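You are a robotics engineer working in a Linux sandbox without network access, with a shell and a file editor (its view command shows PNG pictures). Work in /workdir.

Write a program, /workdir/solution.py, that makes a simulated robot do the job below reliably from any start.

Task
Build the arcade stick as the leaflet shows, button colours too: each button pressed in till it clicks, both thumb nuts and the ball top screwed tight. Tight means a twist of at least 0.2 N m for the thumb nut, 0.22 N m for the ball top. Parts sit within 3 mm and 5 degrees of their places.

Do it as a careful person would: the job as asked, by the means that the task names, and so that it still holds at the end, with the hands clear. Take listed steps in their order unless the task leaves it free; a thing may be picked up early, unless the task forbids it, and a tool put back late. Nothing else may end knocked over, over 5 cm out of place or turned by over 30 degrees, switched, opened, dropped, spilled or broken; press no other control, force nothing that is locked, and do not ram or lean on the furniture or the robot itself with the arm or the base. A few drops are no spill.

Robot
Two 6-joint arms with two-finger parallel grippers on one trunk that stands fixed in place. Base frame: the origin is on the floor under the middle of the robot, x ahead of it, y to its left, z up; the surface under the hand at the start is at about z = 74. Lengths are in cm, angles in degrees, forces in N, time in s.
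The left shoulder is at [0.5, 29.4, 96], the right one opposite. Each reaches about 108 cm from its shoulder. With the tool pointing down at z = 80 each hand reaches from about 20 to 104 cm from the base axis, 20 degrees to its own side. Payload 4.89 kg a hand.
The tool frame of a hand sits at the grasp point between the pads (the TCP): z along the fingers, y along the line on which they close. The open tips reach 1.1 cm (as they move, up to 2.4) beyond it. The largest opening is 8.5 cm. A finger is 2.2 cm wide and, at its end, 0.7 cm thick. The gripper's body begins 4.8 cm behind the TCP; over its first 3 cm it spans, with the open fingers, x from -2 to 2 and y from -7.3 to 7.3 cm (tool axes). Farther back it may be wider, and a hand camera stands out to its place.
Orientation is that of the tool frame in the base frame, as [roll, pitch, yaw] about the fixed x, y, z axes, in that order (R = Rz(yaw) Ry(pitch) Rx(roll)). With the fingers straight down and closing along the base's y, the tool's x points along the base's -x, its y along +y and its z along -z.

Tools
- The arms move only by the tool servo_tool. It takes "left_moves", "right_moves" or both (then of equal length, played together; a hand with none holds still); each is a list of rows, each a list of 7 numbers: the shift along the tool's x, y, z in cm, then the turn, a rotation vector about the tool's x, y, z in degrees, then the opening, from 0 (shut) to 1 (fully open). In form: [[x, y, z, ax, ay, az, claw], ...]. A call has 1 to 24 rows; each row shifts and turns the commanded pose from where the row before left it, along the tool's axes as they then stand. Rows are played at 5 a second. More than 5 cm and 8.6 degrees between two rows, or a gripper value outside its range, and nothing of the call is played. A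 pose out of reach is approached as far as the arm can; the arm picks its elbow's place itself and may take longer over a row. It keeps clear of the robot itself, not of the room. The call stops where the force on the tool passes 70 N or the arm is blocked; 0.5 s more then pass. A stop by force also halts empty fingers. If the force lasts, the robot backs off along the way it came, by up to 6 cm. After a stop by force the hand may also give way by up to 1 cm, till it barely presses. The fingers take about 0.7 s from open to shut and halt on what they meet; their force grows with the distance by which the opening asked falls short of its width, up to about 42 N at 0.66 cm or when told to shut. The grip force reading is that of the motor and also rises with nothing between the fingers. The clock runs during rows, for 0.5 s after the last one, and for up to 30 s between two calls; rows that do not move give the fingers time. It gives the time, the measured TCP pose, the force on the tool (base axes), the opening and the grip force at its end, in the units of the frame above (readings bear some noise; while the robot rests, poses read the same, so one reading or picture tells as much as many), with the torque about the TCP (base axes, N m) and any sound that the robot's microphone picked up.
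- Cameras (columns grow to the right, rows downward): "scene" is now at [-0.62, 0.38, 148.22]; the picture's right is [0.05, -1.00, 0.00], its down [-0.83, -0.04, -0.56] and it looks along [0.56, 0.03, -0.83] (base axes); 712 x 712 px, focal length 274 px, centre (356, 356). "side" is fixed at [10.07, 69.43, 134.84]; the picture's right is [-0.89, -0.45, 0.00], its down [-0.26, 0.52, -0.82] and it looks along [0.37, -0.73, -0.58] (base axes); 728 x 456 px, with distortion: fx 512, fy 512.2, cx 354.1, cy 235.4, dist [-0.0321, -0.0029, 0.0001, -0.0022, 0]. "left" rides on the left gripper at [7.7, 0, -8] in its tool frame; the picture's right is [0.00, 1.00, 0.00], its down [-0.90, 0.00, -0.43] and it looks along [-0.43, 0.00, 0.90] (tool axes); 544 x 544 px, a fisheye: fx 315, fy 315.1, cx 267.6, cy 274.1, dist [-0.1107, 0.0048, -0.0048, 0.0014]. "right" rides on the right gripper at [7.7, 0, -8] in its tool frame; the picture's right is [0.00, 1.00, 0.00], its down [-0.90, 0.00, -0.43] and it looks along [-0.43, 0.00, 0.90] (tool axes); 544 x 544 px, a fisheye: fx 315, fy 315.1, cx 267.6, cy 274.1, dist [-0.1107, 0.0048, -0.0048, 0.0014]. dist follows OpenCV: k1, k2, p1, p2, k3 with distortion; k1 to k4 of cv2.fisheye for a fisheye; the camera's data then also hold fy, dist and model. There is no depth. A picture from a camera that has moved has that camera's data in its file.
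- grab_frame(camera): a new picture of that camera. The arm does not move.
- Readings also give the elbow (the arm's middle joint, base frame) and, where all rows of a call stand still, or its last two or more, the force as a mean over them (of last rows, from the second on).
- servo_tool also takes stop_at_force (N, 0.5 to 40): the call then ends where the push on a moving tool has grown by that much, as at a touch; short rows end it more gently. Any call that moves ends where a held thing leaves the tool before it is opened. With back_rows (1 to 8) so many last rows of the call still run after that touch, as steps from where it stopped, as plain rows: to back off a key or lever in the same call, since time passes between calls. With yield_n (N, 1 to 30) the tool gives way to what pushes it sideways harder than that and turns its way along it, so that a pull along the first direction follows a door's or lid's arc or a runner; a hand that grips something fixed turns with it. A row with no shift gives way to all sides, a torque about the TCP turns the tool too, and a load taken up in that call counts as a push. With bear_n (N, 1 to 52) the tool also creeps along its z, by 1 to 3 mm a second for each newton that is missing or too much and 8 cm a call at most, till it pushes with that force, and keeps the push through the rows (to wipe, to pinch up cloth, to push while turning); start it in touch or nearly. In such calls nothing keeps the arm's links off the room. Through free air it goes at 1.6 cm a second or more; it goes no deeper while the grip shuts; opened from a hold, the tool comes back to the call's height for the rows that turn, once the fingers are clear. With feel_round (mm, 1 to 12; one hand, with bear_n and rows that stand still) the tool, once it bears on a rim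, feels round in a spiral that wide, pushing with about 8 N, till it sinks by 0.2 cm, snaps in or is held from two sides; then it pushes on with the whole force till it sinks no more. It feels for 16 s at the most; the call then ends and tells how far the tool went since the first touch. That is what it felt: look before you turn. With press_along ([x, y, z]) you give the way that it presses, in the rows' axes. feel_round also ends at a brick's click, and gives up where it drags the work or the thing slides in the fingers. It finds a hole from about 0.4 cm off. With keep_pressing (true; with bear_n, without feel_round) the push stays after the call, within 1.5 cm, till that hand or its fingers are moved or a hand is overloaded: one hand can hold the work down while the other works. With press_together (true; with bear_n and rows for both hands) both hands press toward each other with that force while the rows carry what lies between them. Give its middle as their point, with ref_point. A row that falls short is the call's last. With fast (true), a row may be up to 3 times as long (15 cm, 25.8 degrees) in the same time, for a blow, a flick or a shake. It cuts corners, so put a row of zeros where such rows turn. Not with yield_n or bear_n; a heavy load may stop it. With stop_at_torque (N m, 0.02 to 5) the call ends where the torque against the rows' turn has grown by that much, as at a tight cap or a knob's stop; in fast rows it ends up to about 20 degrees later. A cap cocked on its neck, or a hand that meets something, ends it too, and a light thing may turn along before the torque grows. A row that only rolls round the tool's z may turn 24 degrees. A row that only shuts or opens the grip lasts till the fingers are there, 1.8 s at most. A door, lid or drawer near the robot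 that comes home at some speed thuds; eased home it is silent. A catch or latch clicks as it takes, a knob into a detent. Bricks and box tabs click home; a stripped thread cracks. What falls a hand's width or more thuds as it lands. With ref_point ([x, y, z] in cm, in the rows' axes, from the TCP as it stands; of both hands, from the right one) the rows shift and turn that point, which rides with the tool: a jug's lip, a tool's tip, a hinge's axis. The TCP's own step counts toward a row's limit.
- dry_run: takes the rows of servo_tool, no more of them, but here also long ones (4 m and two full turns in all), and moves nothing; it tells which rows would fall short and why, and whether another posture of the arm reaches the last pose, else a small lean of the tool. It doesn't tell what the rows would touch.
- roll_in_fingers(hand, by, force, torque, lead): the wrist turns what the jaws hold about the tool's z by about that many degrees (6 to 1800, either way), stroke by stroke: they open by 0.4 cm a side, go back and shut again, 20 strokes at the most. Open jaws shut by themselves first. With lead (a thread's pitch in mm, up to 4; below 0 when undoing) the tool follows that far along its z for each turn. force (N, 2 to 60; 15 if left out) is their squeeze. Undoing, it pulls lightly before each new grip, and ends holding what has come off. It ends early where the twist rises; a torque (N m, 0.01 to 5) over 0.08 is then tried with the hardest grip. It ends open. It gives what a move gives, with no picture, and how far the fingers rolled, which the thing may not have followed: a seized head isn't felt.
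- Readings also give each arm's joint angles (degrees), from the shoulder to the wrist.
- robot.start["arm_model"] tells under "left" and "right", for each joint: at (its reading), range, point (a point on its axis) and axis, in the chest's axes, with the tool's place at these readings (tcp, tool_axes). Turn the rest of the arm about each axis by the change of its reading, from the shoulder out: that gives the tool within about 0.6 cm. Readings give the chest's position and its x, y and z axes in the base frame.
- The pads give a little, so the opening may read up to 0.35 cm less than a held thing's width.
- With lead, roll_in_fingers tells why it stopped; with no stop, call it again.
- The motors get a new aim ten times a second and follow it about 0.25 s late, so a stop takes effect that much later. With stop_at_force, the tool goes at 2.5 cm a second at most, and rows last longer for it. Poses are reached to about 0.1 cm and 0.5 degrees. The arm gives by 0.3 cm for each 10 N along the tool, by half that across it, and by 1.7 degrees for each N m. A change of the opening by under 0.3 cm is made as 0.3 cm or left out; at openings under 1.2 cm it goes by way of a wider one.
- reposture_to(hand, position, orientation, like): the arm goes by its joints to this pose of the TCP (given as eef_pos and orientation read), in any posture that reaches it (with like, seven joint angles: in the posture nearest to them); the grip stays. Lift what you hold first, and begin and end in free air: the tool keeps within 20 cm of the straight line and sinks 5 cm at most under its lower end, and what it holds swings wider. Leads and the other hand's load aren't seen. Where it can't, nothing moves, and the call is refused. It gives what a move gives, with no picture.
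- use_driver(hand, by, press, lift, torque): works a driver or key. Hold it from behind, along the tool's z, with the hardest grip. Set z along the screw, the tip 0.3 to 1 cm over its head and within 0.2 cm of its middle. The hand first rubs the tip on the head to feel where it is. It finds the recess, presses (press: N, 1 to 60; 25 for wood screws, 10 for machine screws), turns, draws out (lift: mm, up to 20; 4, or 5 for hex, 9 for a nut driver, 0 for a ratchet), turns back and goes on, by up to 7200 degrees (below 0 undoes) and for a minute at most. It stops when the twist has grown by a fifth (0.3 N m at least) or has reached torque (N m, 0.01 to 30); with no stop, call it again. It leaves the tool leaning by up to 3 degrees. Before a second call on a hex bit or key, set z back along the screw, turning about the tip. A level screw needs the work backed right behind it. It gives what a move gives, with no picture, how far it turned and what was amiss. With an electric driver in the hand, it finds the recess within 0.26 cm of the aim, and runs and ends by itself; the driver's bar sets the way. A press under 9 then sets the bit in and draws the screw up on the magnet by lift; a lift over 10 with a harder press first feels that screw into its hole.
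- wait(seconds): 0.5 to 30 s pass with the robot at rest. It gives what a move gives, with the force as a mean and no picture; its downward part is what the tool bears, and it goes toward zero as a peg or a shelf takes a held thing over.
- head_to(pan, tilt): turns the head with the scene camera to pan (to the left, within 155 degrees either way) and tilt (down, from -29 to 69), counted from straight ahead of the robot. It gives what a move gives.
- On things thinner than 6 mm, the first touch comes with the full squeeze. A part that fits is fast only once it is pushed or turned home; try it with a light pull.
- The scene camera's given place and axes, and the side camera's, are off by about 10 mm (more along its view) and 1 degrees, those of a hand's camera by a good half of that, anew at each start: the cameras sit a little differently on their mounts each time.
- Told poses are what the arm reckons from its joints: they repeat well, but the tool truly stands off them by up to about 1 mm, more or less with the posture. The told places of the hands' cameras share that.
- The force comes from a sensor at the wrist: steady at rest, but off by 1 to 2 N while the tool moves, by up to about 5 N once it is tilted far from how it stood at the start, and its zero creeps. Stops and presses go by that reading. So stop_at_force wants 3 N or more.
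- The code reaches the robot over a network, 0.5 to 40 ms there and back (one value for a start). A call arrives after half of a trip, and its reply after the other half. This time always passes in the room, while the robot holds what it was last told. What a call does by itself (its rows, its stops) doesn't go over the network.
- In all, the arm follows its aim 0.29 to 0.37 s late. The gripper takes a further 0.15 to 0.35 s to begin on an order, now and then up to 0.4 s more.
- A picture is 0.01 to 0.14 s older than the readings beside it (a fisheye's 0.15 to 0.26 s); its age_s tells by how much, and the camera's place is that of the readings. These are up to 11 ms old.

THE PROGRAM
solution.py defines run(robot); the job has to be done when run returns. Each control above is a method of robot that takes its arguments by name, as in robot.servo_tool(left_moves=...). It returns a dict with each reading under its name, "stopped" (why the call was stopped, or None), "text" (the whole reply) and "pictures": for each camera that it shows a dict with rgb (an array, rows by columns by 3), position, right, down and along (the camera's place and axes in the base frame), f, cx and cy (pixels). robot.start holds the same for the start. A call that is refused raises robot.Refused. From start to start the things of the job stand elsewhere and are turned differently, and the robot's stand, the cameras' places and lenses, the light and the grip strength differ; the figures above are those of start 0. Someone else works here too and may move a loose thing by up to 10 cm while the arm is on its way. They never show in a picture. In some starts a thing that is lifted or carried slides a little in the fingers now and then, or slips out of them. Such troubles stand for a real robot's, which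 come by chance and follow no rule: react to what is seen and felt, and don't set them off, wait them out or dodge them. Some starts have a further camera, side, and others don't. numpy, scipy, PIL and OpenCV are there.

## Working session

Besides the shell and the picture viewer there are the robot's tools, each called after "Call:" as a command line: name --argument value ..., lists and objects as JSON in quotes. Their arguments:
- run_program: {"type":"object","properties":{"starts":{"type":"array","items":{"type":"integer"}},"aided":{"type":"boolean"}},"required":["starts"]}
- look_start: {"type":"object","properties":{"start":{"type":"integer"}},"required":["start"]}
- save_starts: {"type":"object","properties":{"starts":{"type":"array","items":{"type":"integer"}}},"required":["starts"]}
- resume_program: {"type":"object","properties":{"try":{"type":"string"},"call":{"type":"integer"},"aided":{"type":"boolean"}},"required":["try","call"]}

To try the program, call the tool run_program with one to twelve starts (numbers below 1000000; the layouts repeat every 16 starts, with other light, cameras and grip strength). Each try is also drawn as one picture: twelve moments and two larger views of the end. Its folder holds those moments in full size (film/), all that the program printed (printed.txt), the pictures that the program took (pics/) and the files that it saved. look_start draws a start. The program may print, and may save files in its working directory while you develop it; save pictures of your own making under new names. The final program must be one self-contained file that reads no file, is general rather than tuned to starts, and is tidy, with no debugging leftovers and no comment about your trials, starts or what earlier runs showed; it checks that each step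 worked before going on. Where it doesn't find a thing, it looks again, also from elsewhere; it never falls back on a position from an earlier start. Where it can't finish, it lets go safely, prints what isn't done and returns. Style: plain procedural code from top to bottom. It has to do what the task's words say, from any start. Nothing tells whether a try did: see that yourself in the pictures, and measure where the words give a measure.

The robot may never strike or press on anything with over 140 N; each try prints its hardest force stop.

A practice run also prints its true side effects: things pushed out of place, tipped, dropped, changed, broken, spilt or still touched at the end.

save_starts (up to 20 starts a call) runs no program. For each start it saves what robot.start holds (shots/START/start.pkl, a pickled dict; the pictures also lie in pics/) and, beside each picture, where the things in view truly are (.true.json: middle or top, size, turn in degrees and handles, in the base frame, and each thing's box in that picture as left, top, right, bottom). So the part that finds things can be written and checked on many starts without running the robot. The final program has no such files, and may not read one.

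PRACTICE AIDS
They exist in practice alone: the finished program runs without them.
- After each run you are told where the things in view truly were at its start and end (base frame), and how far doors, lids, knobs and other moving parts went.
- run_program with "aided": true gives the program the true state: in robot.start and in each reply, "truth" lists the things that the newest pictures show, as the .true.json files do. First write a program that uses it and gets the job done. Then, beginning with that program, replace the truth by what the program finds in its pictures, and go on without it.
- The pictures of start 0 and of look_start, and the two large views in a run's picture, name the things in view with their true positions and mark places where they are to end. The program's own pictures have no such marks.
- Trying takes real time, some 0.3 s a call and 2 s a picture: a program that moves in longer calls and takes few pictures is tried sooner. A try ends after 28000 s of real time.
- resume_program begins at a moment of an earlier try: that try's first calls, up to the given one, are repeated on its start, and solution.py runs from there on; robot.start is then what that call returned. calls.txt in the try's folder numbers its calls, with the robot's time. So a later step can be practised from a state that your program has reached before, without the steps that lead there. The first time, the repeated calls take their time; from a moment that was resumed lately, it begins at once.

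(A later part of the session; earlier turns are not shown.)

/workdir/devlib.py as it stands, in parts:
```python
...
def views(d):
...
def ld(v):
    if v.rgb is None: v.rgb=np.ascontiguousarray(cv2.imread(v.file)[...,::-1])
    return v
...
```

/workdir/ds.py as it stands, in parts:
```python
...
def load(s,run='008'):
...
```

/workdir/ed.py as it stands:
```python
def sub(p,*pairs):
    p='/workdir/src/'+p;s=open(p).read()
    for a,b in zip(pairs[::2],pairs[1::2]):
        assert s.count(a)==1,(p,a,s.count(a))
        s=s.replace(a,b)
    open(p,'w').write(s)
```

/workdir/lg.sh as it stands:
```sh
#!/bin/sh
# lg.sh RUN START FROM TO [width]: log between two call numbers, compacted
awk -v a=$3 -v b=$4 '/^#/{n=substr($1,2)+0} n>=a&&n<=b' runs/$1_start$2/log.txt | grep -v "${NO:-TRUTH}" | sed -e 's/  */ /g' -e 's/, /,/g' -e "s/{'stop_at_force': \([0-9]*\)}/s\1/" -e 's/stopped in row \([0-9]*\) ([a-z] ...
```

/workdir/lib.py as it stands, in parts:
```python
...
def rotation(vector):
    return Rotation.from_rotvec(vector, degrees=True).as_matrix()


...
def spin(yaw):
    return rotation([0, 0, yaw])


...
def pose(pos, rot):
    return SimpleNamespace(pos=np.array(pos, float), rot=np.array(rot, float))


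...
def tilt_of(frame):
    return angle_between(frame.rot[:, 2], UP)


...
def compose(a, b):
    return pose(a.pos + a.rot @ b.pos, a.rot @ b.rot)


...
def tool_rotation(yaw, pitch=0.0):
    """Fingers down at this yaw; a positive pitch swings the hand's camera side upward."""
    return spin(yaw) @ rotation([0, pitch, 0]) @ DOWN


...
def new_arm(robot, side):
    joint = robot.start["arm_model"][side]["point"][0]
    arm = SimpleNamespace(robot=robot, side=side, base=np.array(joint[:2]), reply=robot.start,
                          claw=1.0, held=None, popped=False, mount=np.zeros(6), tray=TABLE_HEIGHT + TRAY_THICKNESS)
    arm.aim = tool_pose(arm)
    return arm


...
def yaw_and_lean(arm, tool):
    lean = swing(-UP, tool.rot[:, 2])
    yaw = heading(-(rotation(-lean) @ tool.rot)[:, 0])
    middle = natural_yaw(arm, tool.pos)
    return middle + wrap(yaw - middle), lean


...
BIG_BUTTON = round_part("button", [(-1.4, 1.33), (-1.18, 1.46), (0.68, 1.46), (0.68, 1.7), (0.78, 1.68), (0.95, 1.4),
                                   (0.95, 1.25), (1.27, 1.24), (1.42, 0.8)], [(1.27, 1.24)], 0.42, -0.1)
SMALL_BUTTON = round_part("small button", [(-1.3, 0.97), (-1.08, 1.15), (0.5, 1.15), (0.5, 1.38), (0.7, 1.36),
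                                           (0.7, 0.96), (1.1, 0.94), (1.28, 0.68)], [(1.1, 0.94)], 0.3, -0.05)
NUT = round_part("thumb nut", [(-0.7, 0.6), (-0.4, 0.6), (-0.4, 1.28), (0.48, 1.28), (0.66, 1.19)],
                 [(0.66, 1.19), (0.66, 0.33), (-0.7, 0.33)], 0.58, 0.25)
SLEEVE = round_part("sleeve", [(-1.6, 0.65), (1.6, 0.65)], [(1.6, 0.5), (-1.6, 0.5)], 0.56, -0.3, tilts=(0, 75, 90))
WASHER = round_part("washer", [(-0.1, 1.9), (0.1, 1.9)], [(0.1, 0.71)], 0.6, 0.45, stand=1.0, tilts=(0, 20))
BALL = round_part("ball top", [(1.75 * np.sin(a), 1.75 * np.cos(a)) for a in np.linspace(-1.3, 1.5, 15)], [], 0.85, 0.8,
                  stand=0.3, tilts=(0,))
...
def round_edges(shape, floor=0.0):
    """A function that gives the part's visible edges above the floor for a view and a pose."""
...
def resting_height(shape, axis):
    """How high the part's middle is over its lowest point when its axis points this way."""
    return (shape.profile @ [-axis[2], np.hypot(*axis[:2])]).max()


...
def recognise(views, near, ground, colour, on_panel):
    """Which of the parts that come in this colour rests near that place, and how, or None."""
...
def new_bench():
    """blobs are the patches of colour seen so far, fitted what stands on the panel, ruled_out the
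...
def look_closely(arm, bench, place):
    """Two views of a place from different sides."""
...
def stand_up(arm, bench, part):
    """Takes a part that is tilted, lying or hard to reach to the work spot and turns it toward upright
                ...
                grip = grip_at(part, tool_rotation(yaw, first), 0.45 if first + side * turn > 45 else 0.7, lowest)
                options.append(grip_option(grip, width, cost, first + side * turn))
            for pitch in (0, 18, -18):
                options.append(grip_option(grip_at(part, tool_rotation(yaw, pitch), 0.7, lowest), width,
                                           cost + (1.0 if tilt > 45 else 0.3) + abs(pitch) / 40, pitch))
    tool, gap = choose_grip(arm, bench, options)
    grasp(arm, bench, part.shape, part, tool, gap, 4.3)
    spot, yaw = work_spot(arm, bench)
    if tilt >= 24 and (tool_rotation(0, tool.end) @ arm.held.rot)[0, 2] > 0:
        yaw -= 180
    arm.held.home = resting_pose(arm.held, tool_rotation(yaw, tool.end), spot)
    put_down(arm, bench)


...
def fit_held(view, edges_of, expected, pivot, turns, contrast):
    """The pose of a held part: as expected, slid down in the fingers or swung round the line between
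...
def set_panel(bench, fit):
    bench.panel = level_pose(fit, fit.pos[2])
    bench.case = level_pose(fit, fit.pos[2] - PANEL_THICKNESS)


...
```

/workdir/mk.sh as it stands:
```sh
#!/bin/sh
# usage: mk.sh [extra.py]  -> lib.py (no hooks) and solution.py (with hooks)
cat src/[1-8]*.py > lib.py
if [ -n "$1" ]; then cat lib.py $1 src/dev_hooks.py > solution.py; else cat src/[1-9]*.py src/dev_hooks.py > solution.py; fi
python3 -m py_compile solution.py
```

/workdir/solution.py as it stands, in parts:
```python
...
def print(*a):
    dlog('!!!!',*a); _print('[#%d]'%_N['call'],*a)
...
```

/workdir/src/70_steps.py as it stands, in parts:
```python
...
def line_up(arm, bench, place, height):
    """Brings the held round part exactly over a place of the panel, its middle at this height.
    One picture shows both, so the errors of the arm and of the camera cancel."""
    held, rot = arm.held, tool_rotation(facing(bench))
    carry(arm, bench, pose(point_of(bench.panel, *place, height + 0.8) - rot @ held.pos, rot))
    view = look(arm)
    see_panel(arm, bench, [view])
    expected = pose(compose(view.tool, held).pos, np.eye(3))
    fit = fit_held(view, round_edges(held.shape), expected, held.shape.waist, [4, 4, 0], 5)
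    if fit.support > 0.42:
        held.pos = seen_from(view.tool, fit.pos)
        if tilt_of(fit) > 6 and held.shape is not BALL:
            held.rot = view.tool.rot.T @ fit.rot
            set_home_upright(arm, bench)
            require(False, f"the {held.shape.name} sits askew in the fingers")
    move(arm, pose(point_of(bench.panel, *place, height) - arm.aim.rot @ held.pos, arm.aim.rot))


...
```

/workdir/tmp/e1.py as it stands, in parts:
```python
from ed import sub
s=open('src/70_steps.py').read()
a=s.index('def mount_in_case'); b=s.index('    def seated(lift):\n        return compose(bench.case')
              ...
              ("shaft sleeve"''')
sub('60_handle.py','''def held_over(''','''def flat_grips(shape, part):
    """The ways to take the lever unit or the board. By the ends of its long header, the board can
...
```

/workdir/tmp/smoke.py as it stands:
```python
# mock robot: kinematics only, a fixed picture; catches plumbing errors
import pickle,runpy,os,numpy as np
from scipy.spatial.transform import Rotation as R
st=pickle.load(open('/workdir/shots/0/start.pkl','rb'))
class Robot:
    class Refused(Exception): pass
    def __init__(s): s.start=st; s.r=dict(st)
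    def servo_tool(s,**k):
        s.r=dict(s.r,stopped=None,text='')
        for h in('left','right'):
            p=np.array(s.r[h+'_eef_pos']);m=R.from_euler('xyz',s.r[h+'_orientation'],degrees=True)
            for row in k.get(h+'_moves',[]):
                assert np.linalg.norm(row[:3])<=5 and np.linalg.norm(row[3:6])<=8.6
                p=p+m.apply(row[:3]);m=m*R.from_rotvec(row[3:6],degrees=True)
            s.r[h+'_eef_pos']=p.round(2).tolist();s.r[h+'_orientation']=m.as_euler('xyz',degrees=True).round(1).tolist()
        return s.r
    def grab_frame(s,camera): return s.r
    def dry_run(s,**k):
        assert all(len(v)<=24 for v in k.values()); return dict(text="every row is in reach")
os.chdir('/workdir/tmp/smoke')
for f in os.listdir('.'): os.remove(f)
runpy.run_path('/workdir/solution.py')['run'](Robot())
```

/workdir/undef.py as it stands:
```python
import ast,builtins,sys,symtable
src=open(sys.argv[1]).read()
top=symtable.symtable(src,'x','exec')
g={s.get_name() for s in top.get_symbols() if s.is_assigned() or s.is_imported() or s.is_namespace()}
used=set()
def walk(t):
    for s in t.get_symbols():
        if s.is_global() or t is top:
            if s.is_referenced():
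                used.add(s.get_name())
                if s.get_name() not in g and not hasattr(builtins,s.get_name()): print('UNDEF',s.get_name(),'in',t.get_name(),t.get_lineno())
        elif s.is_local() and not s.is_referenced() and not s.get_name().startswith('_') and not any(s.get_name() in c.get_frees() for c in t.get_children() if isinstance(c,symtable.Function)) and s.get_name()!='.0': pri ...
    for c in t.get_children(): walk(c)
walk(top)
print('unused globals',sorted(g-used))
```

```bash
cd /workdir && python3 - <<'E'
from ed import sub
sub('60_handle.py',"    if tilt >= 24 and (tool_rotation(0, tool.end) @ arm.held.rot)[0, 2] > 0:\n        yaw -= 180\n","    if (tool_rotation(0, tool.end) @ arm.held.rot)[0, 2] > 0.3:     # lay its top toward the camera's side\n        yaw -= 180\n")
E
./mk.sh; cat > tmp/smoke2.py <<'E'
# exercises the handling code with made-up parts on the mock robot
import re,os,pickle,numpy as np
src=open('/workdir/tmp/smoke.py').read().split("os.chdir")[0]; exec(src)
import lib
from lib import *
r=Robot(); arm=new_arm(r,'right'); b=new_bench(); b.closed=True
set_panel(b,pose([56,5,79.7],spin(-90)))
def sg(arm,gap):
    arm.claw=gap/8.5; arm.robot.r['right_finger_gap']=gap or W; arm.reply=arm.robot.r; return gap or W
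lib.set_gap=sg
pd=lib.put_down
def pd2(arm,b):
    p=compose(arm.held.home,arm.held); print('    ends',p.pos.round(2),'axis',p.rot[:,2].round(2),'tool',yaw_and_lean(arm,arm.held.home)[0].round(),yaw_and_lean(arm,arm.held.home)[1].round()); pd(arm,b)
lib.put_down=pd2
for shape in (BIG_BUTTON,SLEEVE,NUT,BALL):
  W=2*shape.radius
  for tilt in (0,17,27,40,82,115,150,180):
    part=pose([40,-20,74.6+resting_height(shape,rotation([0,tilt,0])[:,2])],spin(133)@rotation([0,tilt,0])); part.shape=shape; part.ground=74.6
    print(shape.name,tilt,end=''); stand_up(arm,b,part)
print(len(look_closely(arm,b,np.array([30,-30,75.]))))
E
./py tmp/smoke2.py; ./py tmp/smoke.py; python3 undef.py solution.py | head -20
```

```text
button 0    ends [38.5 -5.  76. ] axis [0. 0. 1.] tool 90.0 [ 0. -0.  0.]
button 17    ends [38.5 -5.  76. ] axis [-0. -0.  1.] tool 90.0 [ 0. -0.  0.]
button 27    ends [38.5 -5.  76. ] axis [-0.  0.  1.] tool 90.0 [-27.  -0.   0.]
button 40    ends [38.5 -5.  76. ] axis [-0.  0.  1.] tool 90.0 [-40.  -0.   0.]
button 82    ends [38.5 -5.  76. ] axis [-0.  0.  1.] tool 90.0 [-52.  -0.   0.]
button 115    ends [38.5 -5.  76.3] axis [ 0. -1. -0.] tool 90.0 [-25.  -0.   0.]
button 150    ends [38.5 -5.  76.3] axis [ 0. -1. -0.] tool 90.0 [-50.  -0.   0.]
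button 180    ends [38.5 -5.  76.3] axis [ 0. -1. -0.] tool 90.0 [-60.  -0.   0.]
sleeve 0    ends [38.5 -5.  76.2] axis [0. 0. 1.] tool 90.0 [ 0. -0.  0.]
sleeve 17    ends [38.5 -5.  76.2] axis [-0. -0.  1.] tool 90.0 [ 0. -0.  0.]
sleeve 27    ends [38.5 -5.  76.2] axis [-0.  0.  1.] tool 90.0 [-27.  -0.   0.]
sleeve 40    ends [38.5 -5.  76.2] axis [-0.  0.  1.] tool 90.0 [-40.  -0.   0.]
sleeve 82    ends [38.5 -5.  76.2] axis [-0.  0.  1.] tool 90.0 [-52.  -0.   0.]
sleeve 115    ends [38.5  -5.   75.25] axis [ 0. -1. -0.] tool 90.0 [-25.  -0.   0.]
sleeve 150    ends [38.5  -5.   75.25] axis [ 0. -1. -0.] tool 90.0 [-50.  -0.   0.]
sleeve 180    ends [38.5  -5.   75.25] axis [ 0. -1. -0.] tool 90.0 [-60.  -0.   0.]
thumb nut 0    ends [38.5 -5.  75.3] axis [0. 0. 1.] tool 90.0 [ 0. -0.  0.]
thumb nut 17    ends [38.5 -5.  75.3] axis [-0. -0.  1.] tool 90.0 [ 0. -0.  0.]
thumb nut 27    ends [38.5 -5.  75.3] axis [-0.  0.  1.] tool 90.0 [-27.  -0.   0.]
thumb nut 40    ends [38.5 -5.  75.3] axis [-0.  0.  1.] tool 90.0 [-40.  -0.   0.]
thumb nut 82    ends [38.5 -5.  75.3] axis [-0.  0.  1.] tool 90.0 [-52.  -0.   0.]
thumb nut 115    ends [38.5  -5.   75.88] axis [ 0. -1. -0.] tool 90.0 [-25.  -0.   0.]
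thumb nut 150    ends [38.5  -5.   75.88] axis [ 0. -1. -0.] tool 90.0 [-50.  -0.   0.]
thumb nut 180    ends [38.5  -5.   75.88] axis [ 0. -1. -0.] tool 90.0 [-60.  -0.   0.]
ball top 0    ends [38.5  -5.   76.29] axis [0. 0. 1.] tool 90.0 [ 0. -0.  0.]
ball top 17    ends [38.5  -5.   76.29] axis [-0. -0.  1.] tool 90.0 [ 0. -0.  0.]
ball top 27    ends [38.5  -5.   76.29] axis [-0.  0.  1.] tool 90.0 [-27.  -0.   0.]
ball top 40    ends [38.5  -5.   76.29] axis [-0.  0.  1.] tool 90.0 [-40.  -0.   0.]
ball top 82    ends [38.5  -5.   76.29] axis [-0.  0.  1.] tool 90.0 [-52.  -0.   0.]
ball top 115    ends [38.5  -5.   76.34] axis [ 0. -1. -0.] tool 90.0 [-25.  -0.   0.]
ball top 150    ends [38.5  -5.   76.34] axis [ 0. -1. -0.] tool 90.0 [-50.  -0.   0.]
ball top 180    ends [38.5  -5.   76.34] axis [ 0. -1. -0.] tool 90.0 [-60.  -0.   0.]
2
[#23] find the case and the top panel: the views of the panel disagree
[#46] find the case and the top panel: the views of the panel disagree
[#69] find the case and the top panel: the views of the panel disagree
[#92] find the case and the top panel: the views of the panel disagree
[#115] find the case and the top panel: the views of the panel disagree
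[#115] Not done: find the case and the top panel, lever unit, encoder board, top panel, clear the way, find the small parts, thumb nut, thumb nut, white button, black button, white button, blue button, red button, yellow button, green button, blue button, red button, yellow button, green button, check the buttons, shaft sleeve, dust washer, ball top, clear the way
[#115] cpu 6 s, real 6 s
unused local line in edge_offsets
unused local image in edge_offsets
unused local f in misses
unused local covered in find_flat
unused local spread in find_flat
unused local outward in edges_of
unused local least_tilt in fit_round
unused local near in recognise
unused local ground in recognise
unused local on_panel in recognise
unused local place in post
unused local radius in post
unused local pos in forget_blobs
unused local radius in forget_blobs
unused local tint in likely_places
unused local blob in likely_places
unused local floor in fetch_round
unused local arm in see_case
unused local grip in turn_needed
unused local a in lambda
```

```bash
cd /workdir && ls runs | tail -30; cat tmp/st.py; cat > tmp/th.py <<'E'
# fit_held on all line_up pics of given runs
import sys,glob,pickle,re
from devlib import *
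import lib
from lib import *
cv2.setNumThreads(1)
def states(d):
    f=open(d+'/states.pk','rb');o=[]
    while True:
        try:o.append(pickle.load(f))
        except EOFError: return o
for d in sys.argv[1:]:
    V=views(d); L=open(d+'/log.txt').read().split('\n')
    shape=None
    for i,l in enumerate(L):
        m=re.search(r'STEP (\w+) \[(.*)\]',l)
        if m:
            a=m.group(2)
            shape={'screw_on':NUT if 'nut' in a else BALL,'mount_button':SMALL_BUTTON if 'white' in a or 'black' in a else BIG_BUTTON,'mount_sleeve':SLEEVE,'mount_washer':WASHER}.get(m.group(1)); nm=a[:12]
        m=re.search(r'pic (\d+) line_up',l)
        if m:
            v=ld(V[int(m.group(1))])
            for l2 in L[i+1:i+8]:
                m2=re.search(r'= fit_\w+ <line_up (\[.*?\]) rv.* sup ([\d.]+) .* d(\[.*?\])',l2)
                if m2: break
            else: continue
            exp=np.array(eval(m2.group(1)))-eval(m2.group(3))
            f=fit_held(v,round_edges(shape),pose(exp,np.eye(3)),shape.waist,[4,4,0],5)
            print(d[-2:],v.id,shape.name,nm,'old',m2.group(2),m2.group(3),'new %.2f'%f.support,(f.pos-exp).round(2),'tilt %.0f'%tilt_of(f),'<<<<' if tilt_of(f)>6 else '')
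            v.rgb=None
E
./py tmp/th.py runs/015_start64 runs/015_start66
```

```text
008_start30
008_start31
011_start32
011_start34
011_start36
011_start40
012_start48
012_start50
012_start52
012_start56
012_start58
012_start60
012_start61
012_start63
013_start48
013_start50
013_start60
014_start60
015_start64
015_start66
015_start68
015_start69
015_start71
015_start72
015_start74
015_start75
015_start76
015_start77
015_start78
015_start79
import re,sys,glob,collections,numpy as np
S=collections.defaultdict(list);R=[]
for f in sorted(glob.glob('runs/%s_start*/log.txt'%sys.argv[1])):
    step=''
    for l in open(f):
        m=re.search(r'STEP (\w+) (.*)',l)
        if m: step=m[1]+' '+(m[2].split(',')[0].strip("[]'") if m[1]!='x' else '')
        m=re.search(r'= fit_held <line_up .* rv\[(.*?)\] sup ([\d.]+) n(\d+) d\[(.*?)\]',l)
        if m: S['held '+step].append((float(m[2]),np.linalg.norm(eval(m[1])[:2]),*np.abs(eval(m[4]))))
        m=re.search(r'= (fit_\w+) <(see_on_panel|see_panel|see_case|mount_in_case) .* sup ([\d.]+) n(\d+) d\[(.*?)\]',l)
        if m: S[m[2]+' '+(step if m[2]!='see_panel' else '')].append((float(m[3]),0,*np.abs(eval(m[5]))))
        if 'feel_round' in l: R.append(f[5:17]+' '+step+' '+l.split('since the first touch:')[-1].strip()[:110])
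for k,v in sorted(S.items()):
    v=np.array(v);print('%-42s n%3d sup min %.2f med %.2f | tilt max %.1f | d max'%(k,len(v),v[:,0].min(),np.median(v[:,0]),v[:,1].max()),v[:,2:].max(0))
print('\n'.join(R))
64 40 thumb nut 'thumb nut', old 0.87 [0.01, 0.03, -0.04] new 0.88 [ 0.    0.03 -0.04] tilt 1 
64 43 thumb nut 'thumb nut', old 0.90 [0.1, 0.03, -0.05] new 0.90 [ 0.09  0.03 -0.05] tilt 0 
64 46 small button 'white', (-3 old 0.64 [0.03, 0.03, -0.02] new 0.62 [ 0.06  0.03 -0.03] tilt 2 
64 49 small button 'black', (0. old 0.48 [-0.05, -0.01, -0.01] new 0.49 [-0.06 -0.01 -0.01] tilt 2 
64 52 small button 'white', (4. old 0.65 [0.01, 0.03, -0.04] new 0.62 [ 0.    0.03 -0.04] tilt 1 
64 55 button 'blue', (-1. old 0.39 [-0.23, -0.0, 0.01] new 0.70 [-0.33  0.02  0.05] tilt 24 <<<<
66 39 thumb nut 'thumb nut', old 0.78 [0.06, -0.06, -0.05] new 0.79 [ 0.04 -0.05 -0.04] tilt 2 
66 44 thumb nut 'thumb nut', old 0.83 [0.12, -0.04, -0.02] new 0.83 [ 0.12 -0.04 -0.02] tilt 0 
66 47 small button 'white', (-3 old 0.59 [0.08, -0.07, -0.01] new 0.60 [ 0.08 -0.07 -0.01] tilt 1 
66 50 small button 'black', (0. old 0.43 [0.11, -0.06, -0.0] new 0.42 [ 0.02 -0.06  0.08] tilt 4 
66 55 small button 'white', (4. old 0.61 [-0.01, -0.04, -0.01] new 0.60 [-0.02 -0.05 -0.01] tilt 0 
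66 58 button 'blue', (-1. old 0.57 [0.07, -0.06, 0.06] new 0.57 [ 0.07 -0.06  0.06] tilt 1 
66 61 button 'red', (2.0, old 0.54 [0.08, -0.05, 0.04] new 0.54 [ 0.08 -0.05  0.04] tilt 1 
66 64 button 'yellow', (5 old 0.65 [0.07, -0.06, 0.04] new 0.65 [ 0.07 -0.06  0.04] tilt 1 
66 67 button 'green', (9. old 0.55 [0.05, -0.06, 0.04] new 0.55 [ 0.05 -0.06  0.04] tilt 1 
66 74 button 'blue', (-1. old 0.53 [0.03, -0.07, 0.01] new 0.53 [ 0.03 -0.07  0.01] tilt 1 
66 79 button 'red', (2.0, old 0.48 [0.01, -0.06, 0.03] new 0.48 [ 0.01 -0.06  0.03] tilt 1 
66 86 button 'yellow', (5 old 0.70 [0.06, -0.05, 0.04] new 0.70 [ 0.06 -0.05  0.04] tilt 1 
66 89 button 'green', (9. old 0.48 [0.1, -0.08, 0.05] new 0.48 [ 0.1  -0.08  0.05] tilt 2 
66 96 sleeve  old 0.46 [0.01, 0.01, 0.0] new 0.47 [-0.04 -0.02  0.02] tilt 2 
66 103 washer  old 0.69 [0.03, -0.03, 0.01] new 0.72 [ 0.05 -0.03 -0.02] tilt 3 
66 117 ball top 'ball top',  old 0.75 [0.01, -0.04, -0.04] new 0.86 [ 0.01 -0.04 -0.04] tilt 43 <<<<
```

```bash
cd /workdir && (./py tmp/th.py runs/015_start68 runs/015_start71 runs/015_start72 runs/015_start74 > tmp/th1.txt & ./py tmp/th.py runs/015_start75 runs/015_start77 runs/015_start78 runs/015_start79 > tmp/th2.txt; wait); cat tmp/th1.txt tmp/th2.txt | awk '{t=$0; sub(/.*tilt /,"",t); s=$0; sub(/.*new /,"",s); if (t+0>3 || s+0<0.45) print}'; cat tmp/th1.txt tmp/th2.txt | wc -l
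```

```text
68 52 small button 'black', (0. old 0.52 [-0.08, 0.01, -0.0] new 0.52 [-0.08  0.01 -0.  ] tilt 4 
68 105 ball top 'ball top',  old 0.70 [0.01, -0.02, 0.01] new 0.93 [ 0.01 -0.04  0.  ] tilt 42 <<<<
71 55 small button 'black', (0. old 0.44 [0.0, -0.01, -0.0] new 0.43 [ 0.01 -0.   -0.01] tilt 2 
72 50 small button 'black', (0. old 0.46 [-0.08, 0.03, -0.0] new 0.45 [-0.09  0.03 -0.  ] tilt 4 
72 111 ball top 'ball top',  old 0.74 [-0.03, 0.04, -0.02] new 0.86 [-0.02  0.04 -0.05] tilt 42 <<<<
74 84 button 'red', (2.0, old 0.62 [0.01, -0.01, 0.01] new 0.62 [-0.02  0.01  0.04] tilt 4 
75 50 small button 'black', (0. old 0.33 [0.03, 0.07, 0.02] new 0.46 [ 0.06  0.07 -0.02] tilt 9 <<<<
75 102 ball top 'ball top',  old 0.61 [-0.08, 0.06, -0.04] new 0.78 [-0.07  0.06 -0.06] tilt 42 <<<<
77 49 small button 'black', (0. old 0.48 [0.03, -0.05, 0.0] new 0.45 [ 0.03 -0.05  0.  ] tilt 4 
78 53 small button 'black', (0. old 0.34 [0.03, -0.05, -0.01] new 0.36 [ 0.04 -0.04 -0.01] tilt 2 
78 105 ball top 'ball top',  old 0.76 [0.06, -0.03, -0.03] new 0.88 [ 0.04 -0.   -0.03] tilt 42 <<<<
79 50 small button 'black', (0. old 0.42 [0.01, 0.02, 0.01] new 0.42 [0.01 0.02 0.01] tilt 4 
79 102 ball top 'ball top',  old 0.84 [-0.04, 0.03, -0.02] new 0.95 [-0.04  0.03 -0.03] tilt 42 <<<<
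128
```

```bash
cd /workdir && cat > tmp/tr.py <<'E'
from devlib import *
import lib
from lib import *
V=views('runs/015_start64')
vs=[ld(V[56]),ld(V[57])]
for near in ([56.1,6.8],[56.5,7.2],[55.7,6.3]):
  p=recognise(vs,np.array([*near,80.]),79.7,'blue',True)
  print(p and (p.pos.round(2),round(tilt_of(p)),p.support,p.colour))
E
./py tmp/tr.py; ./lg.sh 015 64 330 400 200 | head -60
```

```text
(array([56.04,  6.81, 80.24]), 37, np.float64(0.7808988764044944), 'blue')
(array([56.04,  6.81, 80.24]), 37, np.float64(0.7752808988764045), 'blue')
(array([56.04,  6.81, 80.24]), 37, np.float64(0.7752808988764045), 'blue')
#330 827 R move<travel<look_closely [56.5,-19.9,86.6] y-135 g 8.52 0.0 
#331 pic 64 look_closely<find_round<fetch_round
#332 830 R move<travel<look_closely [56.51,-19.9,86.62] y154 g 8.52 0.0 
#333 pic 65 look_closely<find_round<fetch_round
 = recognise <find_round want blue near [ 56.6 -19.9]: blue button [56.46,-19.93,75.98] rv[-0.0,-0.0,0.0] sup 0.65 n133 tilt 0
 = choose_grip <fetch_round [56.46,-19.93,78.43] rv[15.7,-179.3,-0.0] gap 4.8 room 1.21 cost 0.0 1.0s
#336 834 R move<travel<grasp [56.51,-19.95,85.55] y-170 g 4.8 0.0 
#337 838 R feel_down<grasp<fetch_round s5 [56.47,-19.94,78.46] y-170 g 4.8 0.1 
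#338 840 R set_gap<grasp<fetch_round [56.48,-19.94,78.46] y-170 g 3.36 44.8 
#339 844 R move<travel<carry [55.87,6.81,85.98] y179 F [-1.6,-0.8,12.1] g 3.36 44.9 
#340 845 R move<travel<carry [55.94,6.83,85.96] y179 F [-4.9,-1.4,28.2] g 3.36 44.7 
!!!! blue button: the hand did not get to its place
#341 849 R move<travel<carry [56.48,-20.04,78.6] y-170 g 3.36 45.2 
#342 850 R move<travel<carry [56.51,-19.94,79.97] y-170 g 3.36 44.9 
#343 853 R feel_down<put_down<recover s3 [56.56,-19.89,78.47] y-170 g 3.36 44.2 TOUCH10
#344 854 R set_gap<release<put_down [56.55,-19.89,78.47] y-170 g 4.8 0.1 
#345 856 R move<release<put_down [56.56,-19.89,86.6] y-170 g 4.8 0.0 
!!!! Not done: blue button,red button,yellow button,green button,blue button,red button,yellow button,green button,shaft sleeve,dust washer,ball top,clear the way
!!!! cpu 44 s,real 1553 s
```

```bash
cd /workdir && python3 - <<'E'
from ed import sub
sub('70_steps.py',"        if tilt_of(fit) > 6 and held.shape is not BALL:\n","        if tilt_of(fit) > (6 if fit.support > 0.5 else 12) and held.shape is not BALL:\n")
E
./mk.sh
```

```text
(no output)
```

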